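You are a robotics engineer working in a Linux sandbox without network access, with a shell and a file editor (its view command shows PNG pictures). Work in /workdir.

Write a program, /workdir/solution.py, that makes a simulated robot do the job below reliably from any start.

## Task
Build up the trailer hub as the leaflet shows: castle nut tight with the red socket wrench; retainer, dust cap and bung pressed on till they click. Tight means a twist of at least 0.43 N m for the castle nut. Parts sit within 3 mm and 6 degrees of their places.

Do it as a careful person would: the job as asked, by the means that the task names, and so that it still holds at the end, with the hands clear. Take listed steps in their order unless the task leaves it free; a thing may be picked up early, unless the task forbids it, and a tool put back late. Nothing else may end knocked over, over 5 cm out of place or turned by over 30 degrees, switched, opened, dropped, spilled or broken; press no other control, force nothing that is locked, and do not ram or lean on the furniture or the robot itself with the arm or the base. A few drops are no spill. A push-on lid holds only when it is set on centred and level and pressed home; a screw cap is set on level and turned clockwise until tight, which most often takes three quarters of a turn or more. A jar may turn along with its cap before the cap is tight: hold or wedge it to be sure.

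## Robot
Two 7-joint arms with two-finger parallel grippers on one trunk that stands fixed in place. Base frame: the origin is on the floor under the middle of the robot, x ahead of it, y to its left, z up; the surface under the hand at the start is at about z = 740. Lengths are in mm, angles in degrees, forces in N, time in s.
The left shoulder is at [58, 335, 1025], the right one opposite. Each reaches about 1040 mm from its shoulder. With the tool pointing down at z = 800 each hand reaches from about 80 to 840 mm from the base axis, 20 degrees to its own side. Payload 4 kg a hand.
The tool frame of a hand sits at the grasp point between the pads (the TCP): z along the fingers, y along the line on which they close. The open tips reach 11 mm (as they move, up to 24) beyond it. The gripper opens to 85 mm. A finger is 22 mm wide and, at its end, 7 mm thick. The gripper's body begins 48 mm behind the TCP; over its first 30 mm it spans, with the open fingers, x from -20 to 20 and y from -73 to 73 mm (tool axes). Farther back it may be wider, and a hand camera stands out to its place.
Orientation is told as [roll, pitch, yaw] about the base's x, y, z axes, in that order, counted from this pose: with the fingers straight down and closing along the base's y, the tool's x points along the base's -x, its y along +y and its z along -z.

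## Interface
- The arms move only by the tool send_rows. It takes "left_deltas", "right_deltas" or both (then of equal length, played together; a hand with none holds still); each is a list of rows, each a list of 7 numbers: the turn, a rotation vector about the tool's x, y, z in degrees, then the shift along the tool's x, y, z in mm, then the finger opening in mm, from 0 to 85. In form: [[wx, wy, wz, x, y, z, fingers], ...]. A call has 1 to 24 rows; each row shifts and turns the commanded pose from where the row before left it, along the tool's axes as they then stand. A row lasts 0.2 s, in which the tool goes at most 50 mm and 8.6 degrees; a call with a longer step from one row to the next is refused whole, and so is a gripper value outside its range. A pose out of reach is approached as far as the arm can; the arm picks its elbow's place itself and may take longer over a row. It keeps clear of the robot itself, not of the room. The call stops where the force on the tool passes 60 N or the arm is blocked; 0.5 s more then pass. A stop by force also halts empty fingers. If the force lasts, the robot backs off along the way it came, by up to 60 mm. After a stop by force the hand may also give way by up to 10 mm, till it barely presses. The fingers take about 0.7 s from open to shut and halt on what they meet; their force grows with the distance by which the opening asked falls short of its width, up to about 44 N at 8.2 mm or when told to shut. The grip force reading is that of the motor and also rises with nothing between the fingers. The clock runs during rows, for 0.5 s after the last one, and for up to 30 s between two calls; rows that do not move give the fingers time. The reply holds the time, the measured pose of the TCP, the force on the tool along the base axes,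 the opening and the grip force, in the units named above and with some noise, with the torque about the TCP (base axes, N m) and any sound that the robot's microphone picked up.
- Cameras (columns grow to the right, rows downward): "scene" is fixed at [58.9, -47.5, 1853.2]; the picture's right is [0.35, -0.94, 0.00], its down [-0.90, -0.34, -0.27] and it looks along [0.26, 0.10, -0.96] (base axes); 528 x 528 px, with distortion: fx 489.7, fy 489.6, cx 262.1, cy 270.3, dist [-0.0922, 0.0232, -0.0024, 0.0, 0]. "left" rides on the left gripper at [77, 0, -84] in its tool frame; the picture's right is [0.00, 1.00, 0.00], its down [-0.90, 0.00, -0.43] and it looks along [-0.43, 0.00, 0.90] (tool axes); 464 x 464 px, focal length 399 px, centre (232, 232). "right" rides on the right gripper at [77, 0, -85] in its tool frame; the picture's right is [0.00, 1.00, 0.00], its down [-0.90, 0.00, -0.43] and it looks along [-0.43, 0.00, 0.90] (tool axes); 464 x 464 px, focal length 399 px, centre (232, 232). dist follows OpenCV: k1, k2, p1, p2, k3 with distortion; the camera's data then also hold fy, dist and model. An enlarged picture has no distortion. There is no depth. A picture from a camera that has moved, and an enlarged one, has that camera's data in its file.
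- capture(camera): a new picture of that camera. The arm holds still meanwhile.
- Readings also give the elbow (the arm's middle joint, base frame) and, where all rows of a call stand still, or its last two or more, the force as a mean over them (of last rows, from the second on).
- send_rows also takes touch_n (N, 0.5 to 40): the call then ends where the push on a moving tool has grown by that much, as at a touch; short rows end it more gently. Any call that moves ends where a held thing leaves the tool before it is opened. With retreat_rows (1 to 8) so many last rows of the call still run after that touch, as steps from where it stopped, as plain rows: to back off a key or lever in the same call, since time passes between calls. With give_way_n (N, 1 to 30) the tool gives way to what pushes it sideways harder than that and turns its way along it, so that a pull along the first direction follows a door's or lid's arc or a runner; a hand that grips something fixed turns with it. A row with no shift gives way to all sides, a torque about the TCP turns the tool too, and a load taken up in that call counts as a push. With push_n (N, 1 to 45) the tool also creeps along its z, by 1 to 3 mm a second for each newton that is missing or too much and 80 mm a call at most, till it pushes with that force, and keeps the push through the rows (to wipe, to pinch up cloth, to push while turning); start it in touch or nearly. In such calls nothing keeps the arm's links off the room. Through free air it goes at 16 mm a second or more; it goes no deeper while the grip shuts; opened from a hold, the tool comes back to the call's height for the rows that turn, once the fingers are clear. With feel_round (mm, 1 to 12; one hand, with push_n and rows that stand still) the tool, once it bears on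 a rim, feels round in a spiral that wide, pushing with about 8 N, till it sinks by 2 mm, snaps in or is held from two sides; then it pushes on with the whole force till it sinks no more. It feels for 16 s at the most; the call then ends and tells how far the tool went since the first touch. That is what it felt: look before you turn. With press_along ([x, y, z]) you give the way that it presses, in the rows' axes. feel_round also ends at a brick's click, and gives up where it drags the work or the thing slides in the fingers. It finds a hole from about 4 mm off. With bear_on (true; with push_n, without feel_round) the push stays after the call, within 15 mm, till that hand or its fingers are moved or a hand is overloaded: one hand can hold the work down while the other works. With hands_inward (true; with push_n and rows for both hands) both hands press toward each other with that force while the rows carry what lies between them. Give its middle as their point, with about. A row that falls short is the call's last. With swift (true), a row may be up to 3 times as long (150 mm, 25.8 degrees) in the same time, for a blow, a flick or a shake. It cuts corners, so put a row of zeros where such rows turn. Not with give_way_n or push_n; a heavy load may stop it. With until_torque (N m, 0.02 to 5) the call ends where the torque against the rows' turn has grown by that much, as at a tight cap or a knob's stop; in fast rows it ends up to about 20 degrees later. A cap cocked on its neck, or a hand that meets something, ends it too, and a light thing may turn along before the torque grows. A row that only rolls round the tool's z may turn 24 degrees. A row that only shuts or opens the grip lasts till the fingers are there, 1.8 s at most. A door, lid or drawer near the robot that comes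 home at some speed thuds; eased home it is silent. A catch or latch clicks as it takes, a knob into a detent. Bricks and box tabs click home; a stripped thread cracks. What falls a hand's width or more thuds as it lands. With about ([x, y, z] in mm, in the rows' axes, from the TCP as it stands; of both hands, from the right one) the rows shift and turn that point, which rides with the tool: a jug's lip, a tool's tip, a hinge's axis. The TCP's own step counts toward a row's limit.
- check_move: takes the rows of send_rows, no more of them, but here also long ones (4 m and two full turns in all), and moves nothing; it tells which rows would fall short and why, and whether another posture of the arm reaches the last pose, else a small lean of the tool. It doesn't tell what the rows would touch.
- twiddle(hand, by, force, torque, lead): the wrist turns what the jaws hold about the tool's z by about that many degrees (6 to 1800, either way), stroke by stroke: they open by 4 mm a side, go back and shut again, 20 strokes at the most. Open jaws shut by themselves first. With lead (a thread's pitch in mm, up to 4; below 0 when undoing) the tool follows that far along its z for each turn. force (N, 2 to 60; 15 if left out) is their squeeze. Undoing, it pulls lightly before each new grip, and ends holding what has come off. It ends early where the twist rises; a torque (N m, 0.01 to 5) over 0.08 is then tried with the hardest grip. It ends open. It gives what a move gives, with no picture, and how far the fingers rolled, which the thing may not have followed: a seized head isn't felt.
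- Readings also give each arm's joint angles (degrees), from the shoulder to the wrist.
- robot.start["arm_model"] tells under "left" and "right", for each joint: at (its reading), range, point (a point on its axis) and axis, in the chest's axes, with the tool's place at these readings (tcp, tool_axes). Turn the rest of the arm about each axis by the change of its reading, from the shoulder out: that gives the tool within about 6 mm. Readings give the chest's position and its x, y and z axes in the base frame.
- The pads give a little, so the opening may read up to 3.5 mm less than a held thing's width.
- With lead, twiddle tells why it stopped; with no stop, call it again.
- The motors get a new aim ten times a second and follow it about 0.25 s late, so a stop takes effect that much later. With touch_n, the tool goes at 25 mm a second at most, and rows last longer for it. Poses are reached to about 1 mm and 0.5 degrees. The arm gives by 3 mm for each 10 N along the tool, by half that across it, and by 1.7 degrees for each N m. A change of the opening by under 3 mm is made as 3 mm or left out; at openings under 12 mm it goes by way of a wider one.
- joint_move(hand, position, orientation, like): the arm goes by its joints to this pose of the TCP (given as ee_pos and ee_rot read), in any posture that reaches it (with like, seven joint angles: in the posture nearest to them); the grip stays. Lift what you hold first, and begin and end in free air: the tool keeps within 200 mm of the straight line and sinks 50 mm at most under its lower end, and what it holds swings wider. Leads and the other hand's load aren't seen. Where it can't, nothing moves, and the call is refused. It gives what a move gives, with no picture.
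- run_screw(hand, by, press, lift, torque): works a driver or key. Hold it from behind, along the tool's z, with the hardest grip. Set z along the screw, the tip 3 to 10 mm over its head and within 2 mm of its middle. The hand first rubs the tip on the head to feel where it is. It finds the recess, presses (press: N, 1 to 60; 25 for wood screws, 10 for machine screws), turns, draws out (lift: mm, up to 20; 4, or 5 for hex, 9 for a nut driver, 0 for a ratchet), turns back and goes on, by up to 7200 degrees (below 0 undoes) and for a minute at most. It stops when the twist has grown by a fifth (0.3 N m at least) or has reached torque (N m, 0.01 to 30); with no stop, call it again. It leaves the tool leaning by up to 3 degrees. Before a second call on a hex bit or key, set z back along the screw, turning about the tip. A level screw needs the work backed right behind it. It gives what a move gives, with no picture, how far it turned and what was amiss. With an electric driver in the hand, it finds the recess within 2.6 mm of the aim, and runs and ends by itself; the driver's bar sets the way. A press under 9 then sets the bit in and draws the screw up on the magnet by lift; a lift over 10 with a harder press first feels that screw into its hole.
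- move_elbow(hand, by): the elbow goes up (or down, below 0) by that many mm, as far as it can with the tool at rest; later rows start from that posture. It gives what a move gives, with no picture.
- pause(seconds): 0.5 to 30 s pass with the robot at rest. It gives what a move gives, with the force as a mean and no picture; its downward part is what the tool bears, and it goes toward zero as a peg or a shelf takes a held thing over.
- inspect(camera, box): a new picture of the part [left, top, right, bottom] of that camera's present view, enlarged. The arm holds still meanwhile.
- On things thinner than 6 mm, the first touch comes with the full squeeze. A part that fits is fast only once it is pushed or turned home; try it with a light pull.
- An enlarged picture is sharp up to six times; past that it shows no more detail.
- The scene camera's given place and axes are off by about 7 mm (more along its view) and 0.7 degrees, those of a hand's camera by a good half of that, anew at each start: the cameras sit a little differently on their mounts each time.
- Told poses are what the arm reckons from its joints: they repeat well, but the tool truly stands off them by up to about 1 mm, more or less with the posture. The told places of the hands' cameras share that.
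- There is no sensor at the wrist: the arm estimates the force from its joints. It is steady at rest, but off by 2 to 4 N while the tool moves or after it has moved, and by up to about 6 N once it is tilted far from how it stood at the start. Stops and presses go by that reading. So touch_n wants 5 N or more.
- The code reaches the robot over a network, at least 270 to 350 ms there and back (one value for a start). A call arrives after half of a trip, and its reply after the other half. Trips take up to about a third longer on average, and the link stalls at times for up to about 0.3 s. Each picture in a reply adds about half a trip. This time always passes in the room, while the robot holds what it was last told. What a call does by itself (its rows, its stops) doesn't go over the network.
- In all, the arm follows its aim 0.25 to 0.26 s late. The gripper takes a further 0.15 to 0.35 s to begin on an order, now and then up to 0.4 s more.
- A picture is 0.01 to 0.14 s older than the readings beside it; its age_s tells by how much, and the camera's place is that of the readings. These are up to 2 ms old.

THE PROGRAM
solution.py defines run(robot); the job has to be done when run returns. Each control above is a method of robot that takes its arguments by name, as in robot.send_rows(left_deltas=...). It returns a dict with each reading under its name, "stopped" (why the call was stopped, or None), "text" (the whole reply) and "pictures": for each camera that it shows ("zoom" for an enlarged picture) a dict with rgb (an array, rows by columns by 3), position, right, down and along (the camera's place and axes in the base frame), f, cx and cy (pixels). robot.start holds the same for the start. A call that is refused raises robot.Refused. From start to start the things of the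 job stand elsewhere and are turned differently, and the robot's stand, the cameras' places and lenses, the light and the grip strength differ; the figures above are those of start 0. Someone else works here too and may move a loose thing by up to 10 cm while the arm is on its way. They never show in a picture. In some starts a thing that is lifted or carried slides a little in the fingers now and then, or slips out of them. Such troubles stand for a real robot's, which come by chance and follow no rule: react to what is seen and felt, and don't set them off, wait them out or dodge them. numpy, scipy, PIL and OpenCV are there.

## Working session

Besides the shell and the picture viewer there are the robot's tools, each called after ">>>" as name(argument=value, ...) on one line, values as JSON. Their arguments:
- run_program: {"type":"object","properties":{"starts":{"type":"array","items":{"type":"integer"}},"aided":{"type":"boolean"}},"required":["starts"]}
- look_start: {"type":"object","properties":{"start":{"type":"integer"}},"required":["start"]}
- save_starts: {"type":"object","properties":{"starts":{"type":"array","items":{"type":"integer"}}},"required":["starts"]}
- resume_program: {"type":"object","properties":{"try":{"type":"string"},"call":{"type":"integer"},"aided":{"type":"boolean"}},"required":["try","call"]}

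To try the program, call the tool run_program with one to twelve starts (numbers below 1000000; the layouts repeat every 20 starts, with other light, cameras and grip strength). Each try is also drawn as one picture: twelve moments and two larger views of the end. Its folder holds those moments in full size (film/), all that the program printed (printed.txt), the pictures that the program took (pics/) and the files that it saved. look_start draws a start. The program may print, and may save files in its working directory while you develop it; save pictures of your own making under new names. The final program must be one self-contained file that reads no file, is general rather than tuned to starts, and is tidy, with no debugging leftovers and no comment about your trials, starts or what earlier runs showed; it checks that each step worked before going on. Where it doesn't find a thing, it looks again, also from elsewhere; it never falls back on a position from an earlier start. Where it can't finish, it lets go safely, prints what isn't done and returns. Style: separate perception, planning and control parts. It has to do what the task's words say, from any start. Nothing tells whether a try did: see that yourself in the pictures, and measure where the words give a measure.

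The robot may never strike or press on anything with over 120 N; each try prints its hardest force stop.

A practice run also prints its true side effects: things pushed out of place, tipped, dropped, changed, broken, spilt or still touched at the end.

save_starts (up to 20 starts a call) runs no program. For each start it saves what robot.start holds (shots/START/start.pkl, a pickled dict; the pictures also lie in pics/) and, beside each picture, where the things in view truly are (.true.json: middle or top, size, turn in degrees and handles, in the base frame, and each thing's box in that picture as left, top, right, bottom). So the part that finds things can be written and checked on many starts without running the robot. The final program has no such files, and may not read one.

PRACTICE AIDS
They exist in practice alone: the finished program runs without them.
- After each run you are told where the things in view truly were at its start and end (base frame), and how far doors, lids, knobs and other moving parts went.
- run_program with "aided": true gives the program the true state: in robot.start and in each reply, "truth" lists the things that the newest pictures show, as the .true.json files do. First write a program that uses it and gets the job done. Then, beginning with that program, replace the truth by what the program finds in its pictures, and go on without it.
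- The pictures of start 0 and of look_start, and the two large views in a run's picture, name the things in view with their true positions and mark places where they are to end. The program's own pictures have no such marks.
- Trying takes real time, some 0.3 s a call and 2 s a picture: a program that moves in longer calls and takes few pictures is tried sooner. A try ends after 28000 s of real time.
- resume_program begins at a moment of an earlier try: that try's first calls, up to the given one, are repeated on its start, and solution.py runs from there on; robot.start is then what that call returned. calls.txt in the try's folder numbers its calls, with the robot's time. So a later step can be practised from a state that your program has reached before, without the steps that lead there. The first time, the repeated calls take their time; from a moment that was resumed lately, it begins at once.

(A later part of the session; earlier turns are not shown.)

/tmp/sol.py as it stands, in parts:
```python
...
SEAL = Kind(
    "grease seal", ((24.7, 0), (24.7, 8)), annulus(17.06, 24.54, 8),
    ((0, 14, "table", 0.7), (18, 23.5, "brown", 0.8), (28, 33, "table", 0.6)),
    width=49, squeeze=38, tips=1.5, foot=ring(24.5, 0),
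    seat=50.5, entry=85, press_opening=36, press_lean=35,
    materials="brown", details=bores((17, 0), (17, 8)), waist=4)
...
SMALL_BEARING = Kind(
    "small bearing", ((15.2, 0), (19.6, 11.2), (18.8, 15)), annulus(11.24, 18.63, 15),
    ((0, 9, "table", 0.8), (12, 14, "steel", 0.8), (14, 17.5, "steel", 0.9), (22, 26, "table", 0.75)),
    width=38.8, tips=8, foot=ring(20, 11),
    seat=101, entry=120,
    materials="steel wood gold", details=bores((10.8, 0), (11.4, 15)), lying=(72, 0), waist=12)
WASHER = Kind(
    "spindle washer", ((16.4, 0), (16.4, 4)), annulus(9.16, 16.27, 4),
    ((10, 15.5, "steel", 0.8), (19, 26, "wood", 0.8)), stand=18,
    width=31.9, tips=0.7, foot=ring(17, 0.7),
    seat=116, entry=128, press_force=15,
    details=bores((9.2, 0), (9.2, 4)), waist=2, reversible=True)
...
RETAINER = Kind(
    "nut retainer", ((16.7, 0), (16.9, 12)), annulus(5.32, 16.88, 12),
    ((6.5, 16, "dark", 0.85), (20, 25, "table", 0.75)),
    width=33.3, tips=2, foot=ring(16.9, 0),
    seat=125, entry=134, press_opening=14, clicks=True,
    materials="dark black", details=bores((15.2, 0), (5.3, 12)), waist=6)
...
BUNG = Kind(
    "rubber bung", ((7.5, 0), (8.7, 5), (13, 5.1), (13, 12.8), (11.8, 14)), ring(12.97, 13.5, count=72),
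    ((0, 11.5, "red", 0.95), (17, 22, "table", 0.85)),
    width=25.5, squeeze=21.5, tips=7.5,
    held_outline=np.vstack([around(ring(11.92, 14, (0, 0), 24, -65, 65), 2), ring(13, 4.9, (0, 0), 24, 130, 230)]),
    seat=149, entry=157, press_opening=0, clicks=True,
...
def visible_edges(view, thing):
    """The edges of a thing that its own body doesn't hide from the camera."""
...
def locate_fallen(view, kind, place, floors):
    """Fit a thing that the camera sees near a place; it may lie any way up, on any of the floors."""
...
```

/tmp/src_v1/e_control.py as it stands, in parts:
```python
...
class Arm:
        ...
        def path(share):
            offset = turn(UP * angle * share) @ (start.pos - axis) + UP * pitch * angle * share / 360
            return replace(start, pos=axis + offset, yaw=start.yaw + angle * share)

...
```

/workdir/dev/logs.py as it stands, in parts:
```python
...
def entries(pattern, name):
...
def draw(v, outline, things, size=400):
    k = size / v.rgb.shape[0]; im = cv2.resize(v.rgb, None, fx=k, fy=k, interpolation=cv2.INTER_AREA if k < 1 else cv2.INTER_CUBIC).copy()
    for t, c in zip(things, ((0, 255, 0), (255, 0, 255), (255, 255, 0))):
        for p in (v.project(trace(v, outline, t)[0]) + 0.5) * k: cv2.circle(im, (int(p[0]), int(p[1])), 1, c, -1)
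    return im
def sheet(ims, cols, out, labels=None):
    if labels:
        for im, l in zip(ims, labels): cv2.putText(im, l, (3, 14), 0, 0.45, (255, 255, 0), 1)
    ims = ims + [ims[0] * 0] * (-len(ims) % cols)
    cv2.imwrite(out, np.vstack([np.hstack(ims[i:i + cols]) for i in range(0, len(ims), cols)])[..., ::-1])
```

```bash
cd /workdir; cut -c1-230 runs/040_start0/dbg.txt | grep -v -e '   held' -e 'carry \[' | tail -n +331 | head -150
```

```text
1888   gripped [-0.  -0.2  0. ] 34.1 [-1.6  0.1  0.9]
1896 DROP nut retainer r 64 h 152 lean 13
1897     ['heard: thud']
1901     fits [(3.0, 0.64, 90, 740), (2.4, 0.64, 90, 740), (1.9, 0.51, 90, 740), (1.5, 0.51, 90, 740), (-0.2, 0.26, 55, 740)]
1901   fallen? [435. 298. 750.] 0.64 90 740 e(141.8 531.9 10.9 t0)
1901     fits [(4.2, 0.72, 90, 750), (4.2, 0.72, 90, 740), (3.3, 0.72, 90, 750), (3.3, 0.72, 90, 740), (2.9, 0.72, 90, 750)]
1901   fallen? [539.9 128.7 750. ] 0.72 90 740 e(248.7 341.3 10.9 t0)
1901     fits [(2.6, 0.57, 85, 740), (2.4, 0.54, 85, 750), (2.2, 0.52, 85, 750), (1.6, 0.48, 94, 740), (0.3, 0.33, 110, 750)]
1901   fallen? [501.   92.7 750. ] 0.57 85 740 e(213.6 310.1 11.1 t0)
1917     fits [(4.1, 0.71, 90, 740), (3.3, 0.71, 90, 740), (3.0, 0.64, 90, 740), (2.4, 0.64, 90, 740), (-0.5, 0.24, 106, 740)]
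1917   fallen? [475.3 303.9 750. ] 0.71 90 740 e(174.7 534.3 10.9 t0)
1917     fits [(2.9, 0.73, 86, 750), (2.4, 0.73, 86, 750), (0.9, 0.41, 107, 750), (0.8, 0.42, 94, 750), (0.7, 0.39, 106, 740)]
1917   fallen? [422.8 130.8 750. ] 0.73 86 750 e(120.7 360.7 21.0 t0)
1917   grasp left [410.7 135.7 766.7] roll 29 lean 0.0 aside 6 gap -12
1917   tip 86 None
1934   missed
1943     fits [(4.1, 0.71, 90, 740), (3.3, 0.71, 90, 740), (1.1, 0.45, 124, 740), (0.8, 0.39, 90, 740), (0.6, 0.39, 90, 740)]
1943   fallen? [377.2 345.9 750. ] 0.71 90 740 e(74.3 572.6 10.9 t0)
1943     fits [(1.4, 0.44, 94, 740), (1.1, 0.44, 94, 740), (1.1, 0.42, 90, 740), (0.9, 0.42, 90, 740), (0.9, 0.39, 94, 750)]
1943   fallen? [512.6  86.  750. ] 0.44 94 740 e(226.3 318.0 11.3 t0)
1943     fits [(1.5, 0.45, 88, 750), (1.2, 0.45, 88, 750), (0.3, 0.33, 93, 750), (0.2, 0.33, 93, 750), (0.1, 0.32, 99, 740)]
1943   fallen? [546.  116.4 750. ] 0.45 88 750 e(242.3 330.6 20.9 t0)
1960     fits [(0.7, 0.38, 90, 740), (0.6, 0.39, 90, 740), (0.6, 0.38, 90, 740), (0.5, 0.39, 90, 740), (-0.6, 0.2, 125, 740)]
1960   fallen? [411.5 353.7 750. ] 0.38 90 740 e(123.5 583.5 10.9 t0)
1960     fits [(3.0, 0.64, 90, 740), (2.4, 0.64, 90, 740), (1.6, 0.54, 90, 740), (1.3, 0.54, 90, 740), (1.1, 0.45, 124, 740)]
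1960   fallen? [630.5 100.5 750. ] 0.64 90 740 e(339.8 320.9 10.9 t0)
1960     fits [(4.1, 0.72, 88, 740), (4.1, 0.71, 88, 750), (3.3, 0.72, 88, 740), (3.3, 0.71, 88, 750), (3.1, 0.65, 92, 750)]
1960   fallen? [460.4  92.  750. ] 0.72 88 740 e(175.7 310.8 10.9 t0)
1980     fits [(2.8, 0.71, 90, 740), (2.3, 0.64, 90, 740), (2.2, 0.71, 90, 740), (2.1, 0.57, 66, 740), (1.9, 0.64, 90, 740)]
1980   fallen? [560.3 -27.1 750. ] 0.71 90 740 e(274.1 191.6 10.9 t0)
1980     fits [(3.4, 0.68, 92, 740), (2.7, 0.68, 92, 740), (1.6, 0.46, 88, 740), (1.3, 0.46, 88, 740), (1.1, 0.46, 88, 750)]
1980   fallen? [453.3 210.1 750. ] 0.68 92 740 e(155.8 438.2 11.1 t0)
1980     fits [(3.9, 0.7, 86, 750), (3.2, 0.7, 86, 750), (1.4, 0.44, 86, 740), (1.1, 0.44, 86, 740), (0.7, 0.38, 86, 740)]
1980   fallen? [418.3 178.7 750. ] 0.7 86 750 e(109.7 415.8 20.8 t0)
1980   grasp left [471.6  79.8 756.7] roll 121 lean 0.0 aside 6 gap -11
1980   tip 88 None
2005   missed
2012     fits [(1.8, 0.48, 90, 740), (1.5, 0.48, 90, 740), (1.1, 0.44, 56, 740), (-0.1, 0.29, 89, 740), (-0.1, 0.29, 89, 740)]
2012   fallen? [441.7 301.6 750. ] 0.48 90 740 e(152.0 533.9 10.9 t0)
2012     fits [(4.2, 0.72, 89, 750), (3.3, 0.72, 89, 750), (2.8, 0.71, 89, 740), (2.3, 0.71, 89, 740), (1.6, 0.51, 102, 740)]
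2012   fallen? [539.6 128.6 750. ] 0.72 89 750 e(248.9 361.2 20.8 t0)
2012     fits [(2.2, 0.52, 85, 750), (2.2, 0.52, 85, 740), (1.9, 0.49, 86, 750), (1.5, 0.47, 94, 740), (0.3, 0.33, 110, 750)]
2012   fallen? [501.   92.7 750. ] 0.52 85 740 e(210.5 311.0 11.1 t0)
2027     fits [(4.1, 0.71, 90, 740), (3.3, 0.71, 90, 740), (3.0, 0.64, 90, 740), (2.4, 0.64, 90, 740), (-0.5, 0.23, 106, 740)]
2027   fallen? [475.3 303.9 750. ] 0.71 90 740 e(175.0 534.5 10.9 t0)
2027     fits [(4.2, 0.72, 87, 750), (3.4, 0.72, 87, 750), (3.1, 0.65, 93, 740), (2.9, 0.72, 87, 740), (2.5, 0.65, 93, 740)]
2027   fallen? [422.2 130.4 750. ] 0.72 87 750 e(119.9 343.2 21.0 t0)
2027   grasp left [409.9 118.3 766.7] roll 31 lean 0.0 aside 6 gap -11
2027   tip 87 None
2042   missed
2051     fits [(1.1, 0.46, 124, 740), (1.1, 0.41, 90, 740), (0.9, 0.41, 90, 740), (-0.1, 0.28, 90, 740), (-0.2, 0.28, 90, 740)]
2051   fallen? [382.6 332.  750. ] 0.46 124 740 e(91.3 549.1 11.3 t0)
2051     fits [(3.5, 0.69, 92, 740), (2.8, 0.69, 92, 740), (1.2, 0.42, 88, 750), (0.9, 0.42, 88, 750), (0.8, 0.38, 90, 750)]
2051   fallen? [509.  88. 750.] 0.69 92 740 e(206.4 310.6 11.1 t0)
2051     fits [(1.2, 0.44, 92, 750), (1.0, 0.44, 92, 750), (1.0, 0.4, 88, 750), (0.8, 0.42, 87, 740), (0.8, 0.4, 88, 750)]
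2051   fallen? [449.   86.7 750. ] 0.44 92 750 e(159.1 311.3 21.1 t0)
2066     fits [(0.9, 0.39, 91, 740), (0.8, 0.39, 89, 740), (0.7, 0.39, 91, 740), (0.6, 0.39, 89, 740), (0.5, 0.36, 59, 740)]
2066   fallen? [422. 336. 750.] 0.39 91 740 e(121.1 567.0 11.0 t0)
2066     fits [(3.1, 0.65, 90, 740), (2.5, 0.65, 90, 740), (1.1, 0.45, 124, 740), (0.8, 0.41, 90, 740), (0.6, 0.41, 90, 740)]
2066   fallen? [630.2  73.8 750. ] 0.65 90 740 e(340.9 293.6 10.9 t0)
2066     fits [(4.1, 0.71, 86, 740), (3.3, 0.71, 86, 740), (2.9, 0.63, 94, 750), (2.8, 0.71, 86, 750), (2.3, 0.71, 86, 750)]
2066   fallen? [462.3  92.7 750. ] 0.71 86 740 e(154.8 310.2 11.1 t0)
2086     fits [(4.2, 0.72, 90, 740), (3.4, 0.72, 90, 740), (3.1, 0.65, 90, 740), (2.5, 0.65, 90, 740), (0.9, 0.46, 124, 740)]
2086   fallen? [549.9 -49.5 750. ] 0.72 90 740 e(264.2 171.2 10.9 t0)
2086   grasp left [554.7 -56.2 756.9] roll 242 lean 0.0 aside 0 gap -9
2086   tip 90 None
2099   close 0.0 e(264.9 176.0 10.9 t0) moved [1.4 3.6 0. ]
2099   missed
2108     fits [(4.8, 0.78, 178, 740), (3.2, 0.78, 25, 740), (2.6, 0.7, 19, 740), (2.2, 0.63, 19, 740), (1.9, 0.59, 23, 740)]
2108   fallen? [688.2 -55.6 750. ] 0.78 178 740 e(393.7 168.4 0.5 t0)
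2108   grasp right [689.8 -56.5 752.5] roll 20 lean 0.0 aside 6 gap 8
2116   tip 178 None
2131   close 0.76 e(393.9 168.2 0.5 t0) moved [ 0.2 -0.2  0. ]
2144   gripped [-0.3 -0.3  0.1] 32.9 [-0.2  1.1 -1.7]
2155   set down 0.1 [-1.3  0.7 -1.2]
2166     fits [(5.9, 0.9, 179, 740), (3.4, 0.72, 9, 739), (3.1, 0.78, 26, 740), (2.5, 0.68, 11, 740), (2.3, 0.65, 15, 740)]
2166   fallen? [ 588. -299.  750.] 0.9 179 740 e(0.9 0.0 0.3 t180)
2166   grasp right [ 589.8 -299.   752.3] roll 180 lean 0.0 aside 0 gap 72
2166   tip 179 (121, -36.0, 90.0)
2181   close 0.74 e(1.4 0.4 0.3 t180) moved [0.5 0.4 0. ]
2192   gripped [-0.3 -0.2 -0. ] 32.9 [-0.2  3.2 -0.1]
2201   set down 1.7 [ 0.7  0.2 -1.1]
2213     fits [(4.6, 0.82, 90, 740), (4.5, 0.76, 90, 740), (3.7, 0.82, 90, 740), (3.6, 0.76, 90, 740), (0.6, 0.38, 118, 740)]
2213   fallen? [ 586.4 -300.8  750. ] 0.82 90 740 e(0.5 0.2 0.9 t90)
2213   grasp right [ 587.8 -304.2  756.9] roll 120 lean 0.0 aside 0 gap 77
2213   tip 90 (121, -35.80726788270283, 89.80726788270283)
2227   close 0.8 e(1.2 0.6 0.9 t90) moved [0.8 0.3 0. ]
2239   gripped [ 0.5  0.2 -0.1] 32.9 [-0.3  3.8  0.8]
2250   set down 7.3 [0.3 1.6 0.3]
2262     fits [(5.1, 0.91, 1, 740), (4.1, 0.91, 2, 740), (3.9, 0.88, 2, 741), (2.7, 0.58, 180, 740), (1.9, 0.58, 34, 740)]
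2262   fallen? [ 593. -299.  750.] 0.91 1 740 e(1.1 0.2 0.5 t0)
2262   grasp right [ 593.2 -298.7  740.5] roll 180 lean 0.0 aside 0 gap 73
2275   close 1.0 e(1.4 -0.0 0.5 t0) moved [ 0.3 -0.2  0. ]
2280   gripped [ 0.1 -0.1  0. ] 32.9 [-0.8  1.2  0.3]
2282   hold 0.93 [-0.2  0.   0.1] e(1.5 0.7 0.6 t0)
2282 RECOVERED nut retainer 384 ([592.0, -300.0, 766.0], 107.0, 0)
2289   hold 0.93 [ 0.1 -1.1 -0.7] e(0.9 -0.1 0.9 t1)
2293   set down 1.3 [-1.3  1.6 -0.8]
2300 == dust cap
2300   grasp right [342.6 102.6 740. ] roll 270 lean 0.0 aside 0 gap 20
2303   grasp right [341.9 102.7 740. ] roll 90 lean 0.0 aside 0 gap 21
2317   close 0.93 e(1.3 0.6 0.0 t0) moved [ 0.4 -0.   0. ]
2327   gripped [ 0.1 -0.   0.3] 44.0 [-0.7  1.1  0.3]
2332 DROP dust cap r 49 h 169 lean -23
2334     ['heard: thud']
2340     fits [(6.5, 0.71, 94, 740), (6.4, 0.71, 94, 740), (5.4, 0.73, 95, 740), (5.2, 0.71, 94, 740), (0.6, 0.35, 85, 740)]
2340   fallen? [302.8  83.8 750. ] 0.71 94 740 e(0.1 0.4 0.4 t95)
2350     fits [(3.8, 0.55, 95, 740), (1.1, 0.38, 86, 740), (1.0, 0.37, 94, 740), (0.1, 0.31, 91, 740), (-0.6, 0.25, 29, 740)]
2350   fallen? [316.1  87.6 750. ] 0.55 95 740 e(0.7 0.9 0.2 t95)
2363     fits [(6.8, 0.77, 95, 740), (6.7, 0.76, 95, 740), (1.6, 0.44, 94, 740), (1.6, 0.43, 100, 740), (0.7, 0.36, 137, 740)]
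2363   fallen? [301.7  98.3 750. ] 0.77 95 740 e(0.2 0.9 0.2 t95)
2363   grasp right [307.  109.9 764.8] roll 116 lean 0.0 aside 0 gap 26
2363   tip 95 None
2381   close 0.59 e(0.6 0.6 0.2 t95) moved [ 0.5 -0.3  0. ]
2388   gripped [ 0.2 -0.2  0.2] 43.7 [-0.9  2.4 -1. ]
2401   set down 0.1 [-1.2  2.2 -1.5]
2412     fits [(6.7, 0.73, 95, 740), (5.3, 0.73, 95, 740), (5.2, 0.63, 95, 740), (4.1, 0.62, 95, 740), (0.3, 0.32, 91, 740)]
2412   fallen? [ 453. -379.  750.] 0.73 95 740 e(0.8 0.6 0.3 t95)
2412   grasp right [ 467.9 -360.6  765. ] roll 270 lean 0.0 aside 0 gap 149
2412   tip 95 (269, -41.0, 95.0)
2429   close 0.59 e(1.0 1.5 0.3 t95) moved [0.3 0.9 0. ]
2440   gripped [ 0.1 -0.2 -0.1] 43.1 [ 0.2  0.3 -0.3]
2452   set down -1.0 [ 1.5  4.7 -1.2]
2464     fits [(7.1, 0.82, 0, 740), (0.9, 0.39, 165, 740), (0.4, 0.33, 154, 740), (0.3, 0.32, 154, 740), (0.2, 0.32, 175, 740)]
2464   fallen? [ 464.1 -377.4  750. ] 0.82 0 740 e(0.9 0.2 0.2 t0)
2464   grasp right [ 466.7 -378.7  740.2] roll 180 lean 0.0 aside 0 gap 152
2479   close 1.0 e(0.9 -0.1 0.2 t0) moved [-0.  -0.3  0. ]
2493   gripped [-0.  -0.4  0.2] 43.1 [-0.4  0.8 -1.4]
2494   hold 0.94 [ 0.  -0.   0.2] e(0.7 0.0 -0.2 t0)
2494 RECOVERED dust cap 159 ([466.0, -379.0, 779.0], -18.0, 0)
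2504   hold 0.94 [-2.  -0.2  0.2] e(0.8 -0.1 0.0 t0)
2510   set down -0.0 [-1.   2.4 -0.9]
2516 == rubber bung
2516   grasp right [514.2   9.2 740. ] roll 260 lean 0.0 aside 0 gap 27
2522   grasp right [514.7  10.5 740. ] roll 260 lean 0.0 aside 0 gap 27
2532   close 1.0 e(1.1 -0.3 0.0 t0) moved [ 0.4 -0.7  0. ]
2541   gripped [ 0.7 -0.2 -0. ] 25.1 [ 1.3  2.9 -3.7]
2547 DROP rubber bung r 24 h 173 lean 12
2551   seen 0.47 over seat 43.5 tilt 39 e(-14.7 26.2 81.0 t180)
2556     fits [(3.5, 0.72, 1, 740), (3.1, 0.78, 18, 740), (2.8, 0.74, 19, 740), (2.2, 0.64, 25, 740), (1.8, 0.51, 169, 824)]
2556   fallen? [504.   61.1 750. ] 0.72 1 740 e(-15.2 -42.1 -109.8 t180)
2556   grasp right [501.8  68.7 740.2] roll 320 lean 0.0 aside 6 gap -2
2575   close 0.22 e(-8.4 -46.6 -109.8 t180) moved [ 6.7 -4.5  0. ]
2575   missed
2585     fits [(3.4, 0.72, 7, 750), (3.1, 0.78, 13, 750), (2.6, 0.62, 4, 740), (2.5, 0.69, 19, 740), (2.5, 0.68, 20, 750)]
2585   fallen? [488.2  88.2 750. ] 0.72 7 750 e(-25.3 -10.4 -99.0 t180)
2585   grasp left [491.2  99.8 751. ] roll 130 lean 0.0 aside 0 gap -24
2608   missed
2614     fits [(4.5, 0.97, 44, 740), (4.4, 0.97, 44, 740), (2.2, 0.58, 2, 740), (2.1, 0.63, 8, 740), (1.9, 0.6, 10, 740)]
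2614   fallen? [567.  13. 750.] 0.97 44 740 e(-0.1 0.4 0.3 t44)
```

```bash
cd /workdir; for r in 039_start2 039_start5 039_start6; do echo == $r; grep -n -e SLIP -e heard -e 'left the tool' -e '==' runs/$r/dbg.txt | cut -c1-170 | head -50; done; ls runs
```

```text
== 039_start2
6:  92 == grease seal
18: 156    stop [425.1  51.5 829. ] [-0.2 -2.2 -0.1] stopped in row 4 (left hand): the held thing left the tool; the commanded pose is now the 
22: 162 == large bearing
34: 233    stop [430.8  47.7 855.7] [ 1.2  1.  -1.5] stopped in row 5 (right hand): the held thing left the tool; the commanded pose is now the
37: 257    stop [431.3  48.4 847.1] [-1.4  0.6 -4.2] stopped in row 5 (right hand): the held thing left the tool; the commanded pose is now the
41: 262 == hub casting
53: 326    stop [428.7  48.7 886.4] [ 0.6 -1.6 -0.4] stopped in row 2 (left hand): the held thing left the tool; the commanded pose is now the 
57: 330 == small bearing
69: 391    stop [428.4  50.8 881.9] [ 1.  -1.6 -1.1] stopped in row 4 (left hand): the held thing left the tool; the commanded pose is now the 
73: 395 == spindle washer
79: 420    stop [367.2 -41.6 876.9] [ 1.3 -2.7 -1.4] stopped in row 10 (left hand): the held thing left the tool; the commanded pose is now the
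80: 420   SLIPPED [367.2 -41.6 876.9] 0.0
102: 518    stop [647.6 235.4 767.7] [ 1.5 -0.9  0.2] stopped in row 1 (left hand): the held thing left the tool; the commanded pose is now the 
112: 559    stop [460.5  63.4 929.3] [ 1.6 -1.5  0. ] stopped in row 24 (left hand): the held thing left the tool; the commanded pose is now the
113: 559   SLIPPED [460.5  63.4 929.3] 0.0
== 039_start5
7: 128 == grease seal
23: 205 == large bearing
29: 234    stop [407.4 118.  849.1] [ 0.1 -0.4  0.2] stopped in row 21 (right hand): the held thing left the tool; the commanded pose is now th
30: 234   SLIPPED [407.4 118.  849.1] 31.6
47: 324    stop [ 471.8 -426.1  794.3] [ 1.8  0.7 -1.8] stopped in row 15 (right hand): the held thing left the tool; the commanded pose is now th
48: 324   SLIPPED [ 471.8 -426.1  794.3] 5.9
== 039_start6
6:  93 == grease seal
18: 167    stop [527.1  51.3 830.2] [ 2.6 -1.9 -3.2] stopped in row 5 (left hand): the held thing left the tool; the commanded pose is now the 
22: 172 == large bearing
34: 239    stop [528.6  49.4 848.1] [ 3.9 -0.6 -0.6] stopped in row 5 (left hand): the held thing left the tool; the commanded pose is now the 
38: 244 == hub casting
44: 270    stop [547.6 211.  882.8] [ 1.5 -0.9 -1.3] stopped in row 11 (left hand): the held thing left the tool; the commanded pose is now the
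45: 270   SLIPPED [547.6 211.  882.8] 0.0
002_start0
003_start4
004_start4
005_start4
006_start4
007_start4
008_start4
009_start4
010_start4
011_start4
012_start4
013_start4
014_start4
015_start4
016_start4
017_start4
018_start4
019_start0
019_start16
020_start4
021_start100
021_start121
021_start142
021_start163
021_start185
021_start207
021_start228
021_start249
021_start271
021_start292
021_start314
021_start338
022_start4
023_start4
024_start4
025_start4
026_start4
027_start4
028_start4
029_start4
030_start4
031_start4
032_start4
033_start0
033_start1
033_start2
033_start3
033_start5
033_start6
033_start7
033_start8
034_start7
035_start5
036_start7
037_start7
038_start7
039_start2
039_start5
039_start6
039_start9
040_start0
040_start1
040_start3
```

```bash
cd /workdir; cat dev/logs.py dev/t_fall.py; ls -la runs/040_start*/log.pkl runs/03[4-9]*/log.pkl; cut -c1-200 runs/040_start0/dbg.txt | grep -v -e '   held' -e 'carry \[' -e ' fits ' | tail -n 75
```

```text
import sys, glob, pickle, numpy as np, cv2
sys.path.insert(0, '/tmp'); import importlib, sol
from sol import *
sol.dbg = lambda *a: None
np.set_printoptions(precision=1, suppress=True, linewidth=220, legacy='1.25')
KINDS = {k.name: k for k in LOOSE + (SPINDLE,)}
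def entries(pattern, name):
    for d in sorted(glob.glob('/workdir/runs/%s' % pattern)):
        try: log = pickle.load(open(d + '/log.pkl', 'rb'))
        except Exception: continue
        for e in log:
            if e[0] != name: continue
            v = View.__new__(View); v.__dict__.update(e[1])
            a = [Thing(KINDS[x[0]], x[1], x[2]) if isinstance(x, tuple) and isinstance(x[0], str) else KINDS[x] if isinstance(x, str) else x for x in e[2]]
            yield d.split('/')[-1], v, a, e[3], e[4]
def draw(v, outline, things, size=400):
    k = size / v.rgb.shape[0]; im = cv2.resize(v.rgb, None, fx=k, fy=k, interpolation=cv2.INTER_AREA if k < 1 else cv2.INTER_CUBIC).copy()
    for t, c in zip(things, ((0, 255, 0), (255, 0, 255), (255, 255, 0))):
        for p in (v.project(trace(v, outline, t)[0]) + 0.5) * k: cv2.circle(im, (int(p[0]), int(p[1])), 1, c, -1)
    return im
def sheet(ims, cols, out, labels=None):
    if labels:
        for im, l in zip(ims, labels): cv2.putText(im, l, (3, 14), 0, 0.45, (255, 255, 0), 1)
    ims = ims + [ims[0] * 0] * (-len(ims) % cols)
    cv2.imwrite(out, np.vstack([np.hstack(ims[i:i + cols]) for i in range(0, len(ims), cols)])[..., ::-1])
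from logs import *
import sys,time
want=sys.argv[1].split(','); ims=[];lab=[]
size=int(sys.argv[2]) if len(sys.argv)>2 else 300
for run,v,a,tr,t in entries('03[678]*','zoom'):
    g=a[0]; k=g.kind
    if not any(k.name.startswith(w) for w in want): continue
    if run.startswith('036') and k is not RETAINER and k is not NUT: continue
    place=g.middle
    if k is LARGE_BEARING: place=vec(383,515,747) if False else None
    if place is None:
        m=v.materials['steel']; c=ndimage.center_of_mass(m); d=v.rot@vec((c[1]-v.centre[0])/v.focal,(c[0]-v.centre[1])/v.focal,1); place=v.level_with(v.pos+d,750)
    t0=time.time(); f=locate_fallen(v,k,place,[740.])
    print(run,k.name,round(t),'exp',round(g.tilt),'got',round(f.tilt),round(f.match,2),f.middle-place,'low',round(f.lowest-740,1),'dir',round(bearing_of(f.axis)-bearing_of(g.axis)) if g.on_its_side else '','%.1fs'%(time.time()-t0))
    ims.append(draw(v,visible_edges(v,f),[f],size)); lab.append('%d %.2f'%(f.tilt,f.match))
sheet(ims,4,'/tmp/h.png',lab)
-rw-r--r-- 1 agent agent        5 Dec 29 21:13 runs/034_start7/log.pkl
-rw-r--r-- 1 agent agent        5 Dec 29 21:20 runs/035_start5/log.pkl
-rw-r--r-- 1 agent agent 12936739 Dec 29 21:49 runs/036_start7/log.pkl
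-rw-r--r-- 1 agent agent 15524660 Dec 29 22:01 runs/037_start7/log.pkl
-rw-r--r-- 1 agent agent 10342308 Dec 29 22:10 runs/038_start7/log.pkl
-rw-r--r-- 1 agent agent 14253537 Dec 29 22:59 runs/039_start2/log.pkl
-rw-r--r-- 1 agent agent 14252067 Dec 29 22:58 runs/039_start5/log.pkl
-rw-r--r-- 1 agent agent 11662059 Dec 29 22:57 runs/039_start6/log.pkl
-rw-r--r-- 1 agent agent 22676248 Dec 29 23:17 runs/039_start9/log.pkl
-rw-r--r-- 1 agent agent 88713215 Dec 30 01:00 runs/040_start0/log.pkl
-rw-r--r-- 1 agent agent 86787739 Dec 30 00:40 runs/040_start1/log.pkl
-rw-r--r-- 1 agent agent  1295769 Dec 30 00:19 runs/040_start3/log.pkl
2401   set down 0.1 [-1.2  2.2 -1.5]
2412   fallen? [ 453. -379.  750.] 0.73 95 740 e(0.8 0.6 0.3 t95)
2412   grasp right [ 467.9 -360.6  765. ] roll 270 lean 0.0 aside 0 gap 149
2412   tip 95 (269, -41.0, 95.0)
2429   close 0.59 e(1.0 1.5 0.3 t95) moved [0.3 0.9 0. ]
2440   gripped [ 0.1 -0.2 -0.1] 43.1 [ 0.2  0.3 -0.3]
2452   set down -1.0 [ 1.5  4.7 -1.2]
2464   fallen? [ 464.1 -377.4  750. ] 0.82 0 740 e(0.9 0.2 0.2 t0)
2464   grasp right [ 466.7 -378.7  740.2] roll 180 lean 0.0 aside 0 gap 152
2479   close 1.0 e(0.9 -0.1 0.2 t0) moved [-0.  -0.3  0. ]
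2493   gripped [-0.  -0.4  0.2] 43.1 [-0.4  0.8 -1.4]
2494   hold 0.94 [ 0.  -0.   0.2] e(0.7 0.0 -0.2 t0)
2494 RECOVERED dust cap 159 ([466.0, -379.0, 779.0], -18.0, 0)
2504   hold 0.94 [-2.  -0.2  0.2] e(0.8 -0.1 0.0 t0)
2510   set down -0.0 [-1.   2.4 -0.9]
2516 == rubber bung
2516   grasp right [514.2   9.2 740. ] roll 260 lean 0.0 aside 0 gap 27
2522   grasp right [514.7  10.5 740. ] roll 260 lean 0.0 aside 0 gap 27
2532   close 1.0 e(1.1 -0.3 0.0 t0) moved [ 0.4 -0.7  0. ]
2541   gripped [ 0.7 -0.2 -0. ] 25.1 [ 1.3  2.9 -3.7]
2547 DROP rubber bung r 24 h 173 lean 12
2551   seen 0.47 over seat 43.5 tilt 39 e(-14.7 26.2 81.0 t180)
2556   fallen? [504.   61.1 750. ] 0.72 1 740 e(-15.2 -42.1 -109.8 t180)
2556   grasp right [501.8  68.7 740.2] roll 320 lean 0.0 aside 6 gap -2
2575   close 0.22 e(-8.4 -46.6 -109.8 t180) moved [ 6.7 -4.5  0. ]
2575   missed
2585   fallen? [488.2  88.2 750. ] 0.72 7 750 e(-25.3 -10.4 -99.0 t180)
2585   grasp left [491.2  99.8 751. ] roll 130 lean 0.0 aside 0 gap -24
2608   missed
2614   fallen? [567.  13. 750.] 0.97 44 740 e(-0.1 0.4 0.3 t44)
2614   grasp left [561.9   9.7 745.3] roll 245 lean 0.0 aside 3 gap 8
2614   tip 44 None
2628   close 0.97 e(0.4 0.2 0.3 t44) moved [ 0.5 -0.2  0. ]
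2635   gripped [ 0.  -0.1  0.1] 25.1 [1.  0.2 1.8]
2648   set down -0.5 [-0.4  0.2  1.9]
2660   fallen? [509.7 412.9 750. ] 1.0 1 740 e(-0.5 0.6 0.1 t0)
2660   grasp left [509.5 412.6 740.1] roll 180 lean 0.0 aside 0 gap 86
2673   close 0.99 e(0.7 0.6 0.1 t0) moved [ 1.2 -0.1  0. ]
2684   gripped [0.3 0.4 0.1] 25.1 [0.6 1.  0.9]
2685   hold 1.0 [-1.4  0.1  0.7] e(-0.7 0.5 -0.4 t0)
2685 RECOVERED rubber bung 136 ([510.0, 412.0, 767.0], -32.0, 0)
2695   hold 1.0 [ 0.8 -0.  -0.5] e(-0.3 0.3 0.0 t1)
2701   set down 0.0 [0.4 1.7 1.8]
2708 == red socket wrench
2708   grasp right [ 556.9 -113.2  740. ] roll 165 lean 0.0 aside 0 gap 62
2717   grasp right [564.8 -90.5 740. ] roll 184 lean 0.0 aside 0 gap 46
2720   grasp right [567.1 -90.2 740. ] roll 187 lean 0.0 aside 0 gap 46
2728   close 0.39 e(27.8 27.9 4.0 y-21 t55) moved [3.7 0.  0. ]
2728   missed
2732   grasp right [567.1 -90.2 740. ] roll 187 lean 0.0 aside 0 gap 46
2733   grasp right [567.1 -90.9 740. ] roll 189 lean 0.0 aside 0 gap 47
2741   close 0.39 e(26.8 26.2 4.0 y-22 t55) moved [ 2.6 -0.9  0. ]
2741   missed
2744   grasp right [567.1 -90.9 740. ] roll 189 lean 0.0 aside 0 gap 47
2746   not there red socket wrench
2774 survey [('castle', 0.7), ('nut re', 0.99), ('dust c', 0.96), ('rubber', 0.95)]
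2803 survey [('castle', 0.89), ('nut re', 0.99), ('dust c', 0.91), ('rubber', 0.96)]
2808   fallen? [ 515.8 -131.2  750. ] 0.28 94 740 e(-6.4 17.7 -18.0 y61 t55)
2819   fallen? [ 558.8 -137.1  750. ] 0.28 177 740 e(18.1 -6.1 4.5 y18 t55)
2833   fallen? [539.7 -92.4 750. ] 0.33 24 740 e(-0.8 11.3 7.8 y12 t55)
2848   fallen? [527.3 -96.1 750. ] 0.23 147 740 e(1.9 13.7 3.7 y-30 t55)
2857   fallen? [545.9 -92.9 750. ] 0.31 35 740 e(10.3 17.0 7.2 y-2 t55)
2880   fallen? [ 524.1 -102.1  750. ] 0.28 178 740 e(-10.7 18.7 4.4 y-24 t55)
2891   fallen? [ 563.  -105.1  750. ] 0.37 34 741 e(-0.3 -9.6 7.9 y5 t55)
2904   fallen? [ 530.3 -145.2  750. ] 0.28 2 740 e(6.4 2.6 4.4 y-6 t55)
2922   fallen? [561.3 -95.3 750. ] 0.26 5 740 e(16.0 37.1 5.2 y12 t55)
2941   fallen? [ 528.6 -116.8  750. ] 0.28 177 740 e(-1.3 15.3 4.5 y-11 t55)
2950   fallen? [ 546.4 -118.6  750. ] 0.26 175 740 e(4.0 2.7 4.8 y2 t55)
2959   fallen? [ 515.3 -131.6  750. ] 0.22 16 740 e(-18.2 -4.5 7.5 y-13 t55)
2970   fallen? [ 559.  -136.5  750. ] 0.3 177 740 e(18.1 -6.2 4.5 y18 t55)
2986   fallen? [539.9 -92.6 750. ] 0.3 26 740 e(-0.2 11.6 7.8 y-19 t55)
3002   fallen? [ 535. -105.  750.] 0.27 13 740 e(11.9 25.6 6.9 y-14 t55)
3012   fallen? [ 547. -116.  750.] 0.25 176 740 e(0.9 3.7 4.7 y-0 t55)
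3030   fallen? [562.3 -84.7 750. ] 0.3 5 740 e(22.2 58.6 5.4 y-25 t55)
3039 FAILED red socket wrench Trouble("the red socket wrench isn't to be seen") ([543.0, -118.0, 775.0], -120.0, 55)
```

View /workdir/start0/pics/000_scene.png

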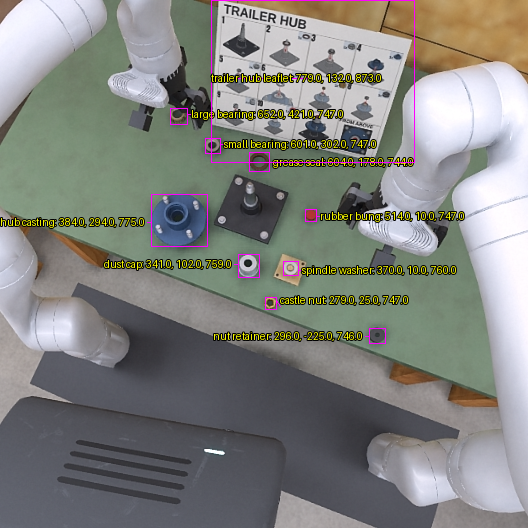

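```bash
cd /workdir; cat > dev/t_fp.py <<'EOF'
from logs import *
import sys,time
# cache of all locate_fallen calls
E=[]
for run,v,a,tr,t in entries('040*','locate_fallen'):
    E.append((run,t,v,a,tr))
print(len(E))
import collections
print(collections.Counter((r,a[0].name) for r,t,v,a,tr in E))
sel=[e for e in E if e[0]=='040_start0' and e[3][0] in (WASHER,RETAINER,BUNG,SMALL_BEARING)]
sel=sel[::4][:30]
ims=[];lab=[]
for run,t,v,a,tr in sel:
    f=locate_fallen(v,*a)
    ims.append(draw(v,visible_edges(v,f),[f],260)); lab.append('%d %s %d %.2f'%(t,a[0].name[:7],f.tilt,f.match))
sheet(ims,6,'/tmp/h.png',lab)
EOF
cd dev; time python3 t_fp.py
```

```text
249
Counter({('040_start1', 'large bearing'): 126, ('040_start0', 'spindle washer'): 32, ('040_start0', 'nut retainer'): 30, ('040_start0', 'red socket wrench'): 17, ('040_start0', 'grease seal'): 15, ('040_start0', 'large bearing'): 7, ('040_start0', 'dust cap'): 5, ('040_start1', 'grease seal'): 5, ('040_start0', 'rubber bung'): 4, ('040_start0', 'castle nut'): 3, ('040_start0', 'small bearing'): 2, ('040_start3', 'grease seal'): 2, ('040_start0', 'hub casting'): 1})
real	1m5.523s
user	1m4.771s
sys	0m0.532s
```

View /tmp/h.png

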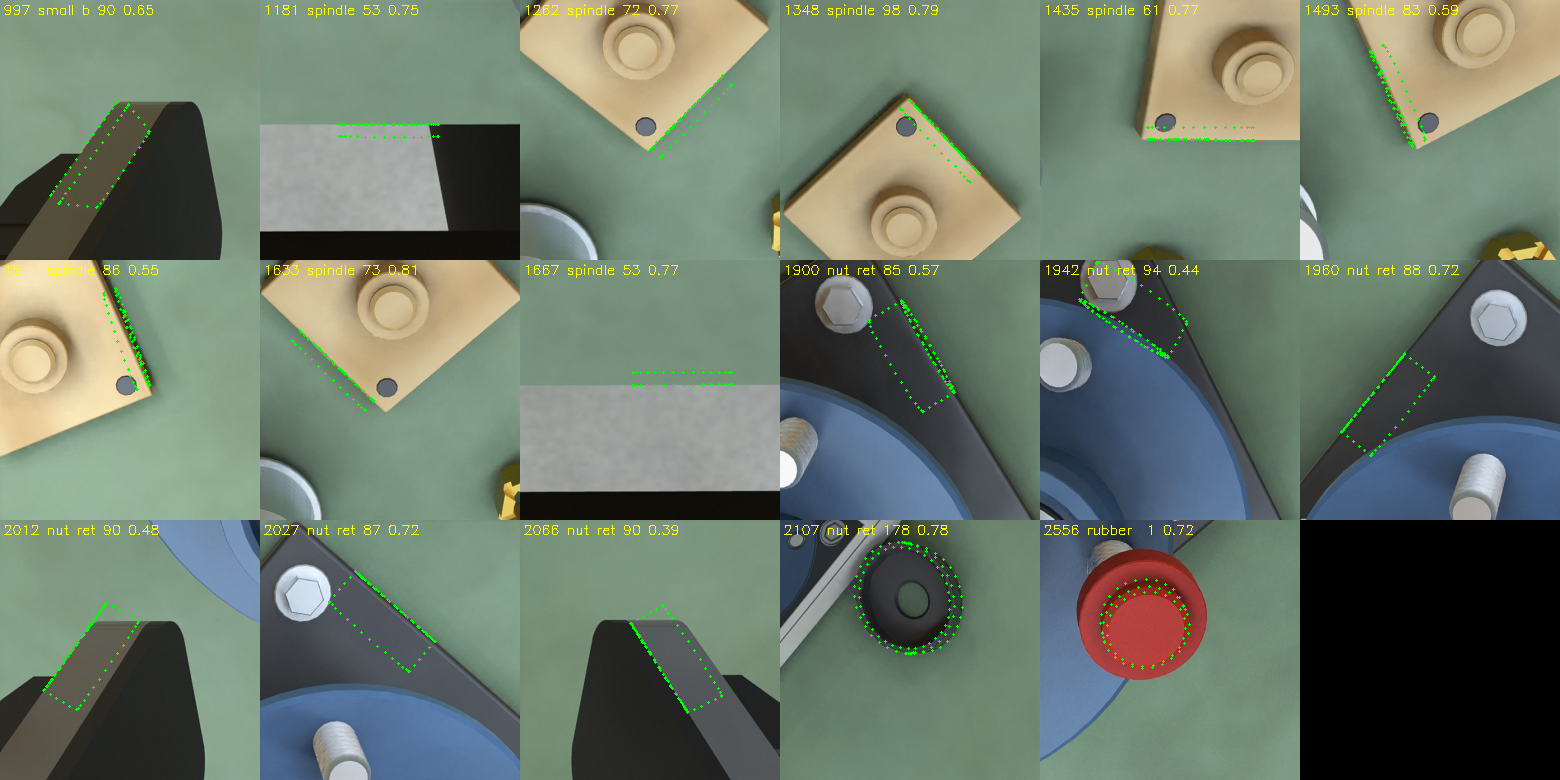

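```bash
cd /workdir/dev; cat > /tmp/t2.py <<'EOF'
import sys; sys.path.insert(0,'/workdir/dev')
from logs import *
ims=[];lab=[]
for run,v,a,tr,t in entries('040*','locate_fallen'):
    if a[0] is SEAL:
        T=tr.get(SEAL.name); ims.append(cv2.resize(v.rgb,(300,300),interpolation=cv2.INTER_AREA)); lab.append('%s %d t%s'%(run[-1],t,T and T['tilt']))
sheet(ims,6,'/tmp/h.png',lab)
EOF
python3 /tmp/t2.py; ls /workdir/runs/040_start0/pics | sed -n 20,30p
```

```text
024_right.png
027_right.json
027_right.png
030_right.json
030_right.png
031_zoom.json
031_zoom.png
035_right.json
035_right.png
036_zoom.json
036_zoom.png
```

View /tmp/h.png

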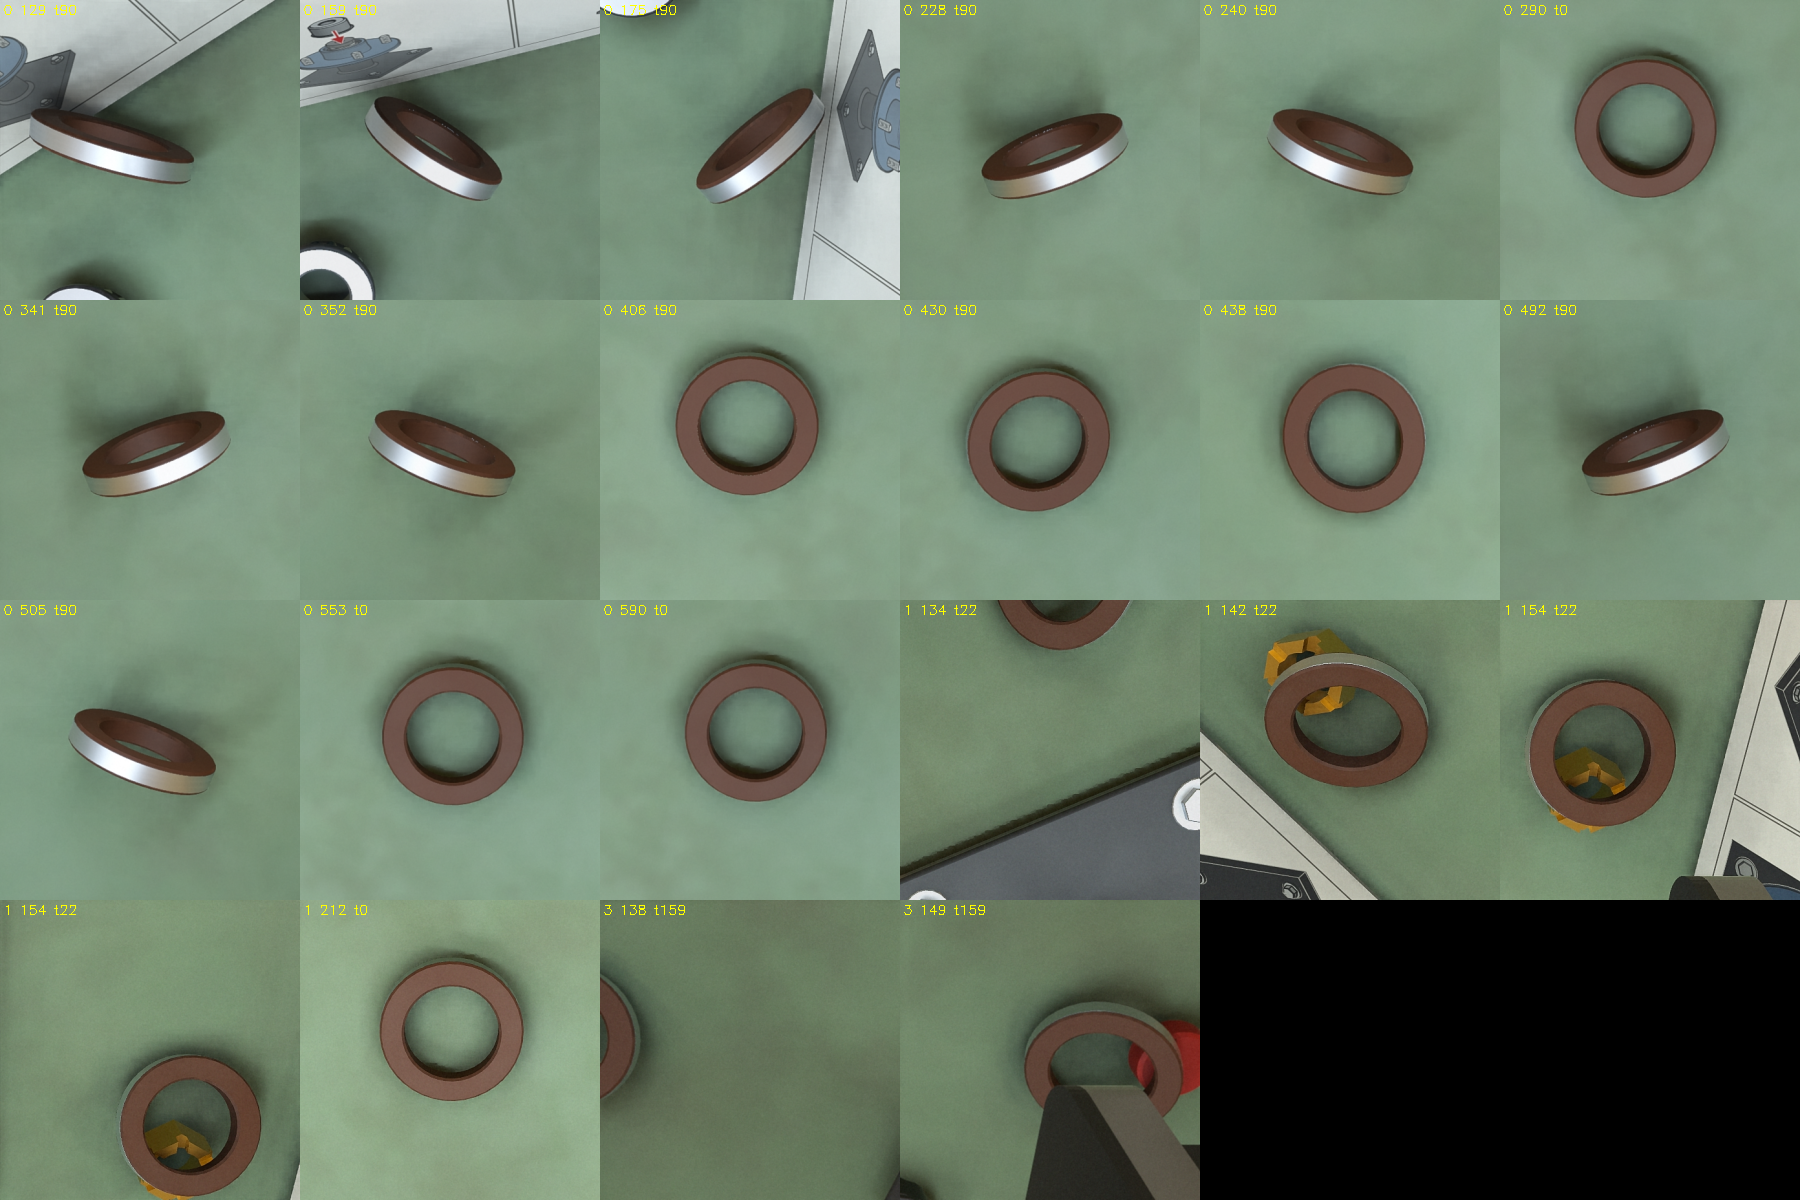

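```bash
cd /workdir; python3 - <<'EOF'
import glob,cv2,numpy as np
fs=[f for f in sorted(glob.glob('runs/040_start0/pics/*t.png'),key=lambda f:int(f.split('/')[-1].split('_')[0]))]
print(len(fs))
ims=[cv2.imread(f) for f in fs[60:72:2]]
for im in ims:
    cv2.rectangle(im,(0,309),(116,463),(0,255,255),1); cv2.rectangle(im,(348,309),(463,463),(0,255,255),1)
cv2.imwrite('/tmp/h.png',np.vstack([np.hstack(ims[:3]),np.hstack(ims[3:])]))
EOF
```

```text
203
```

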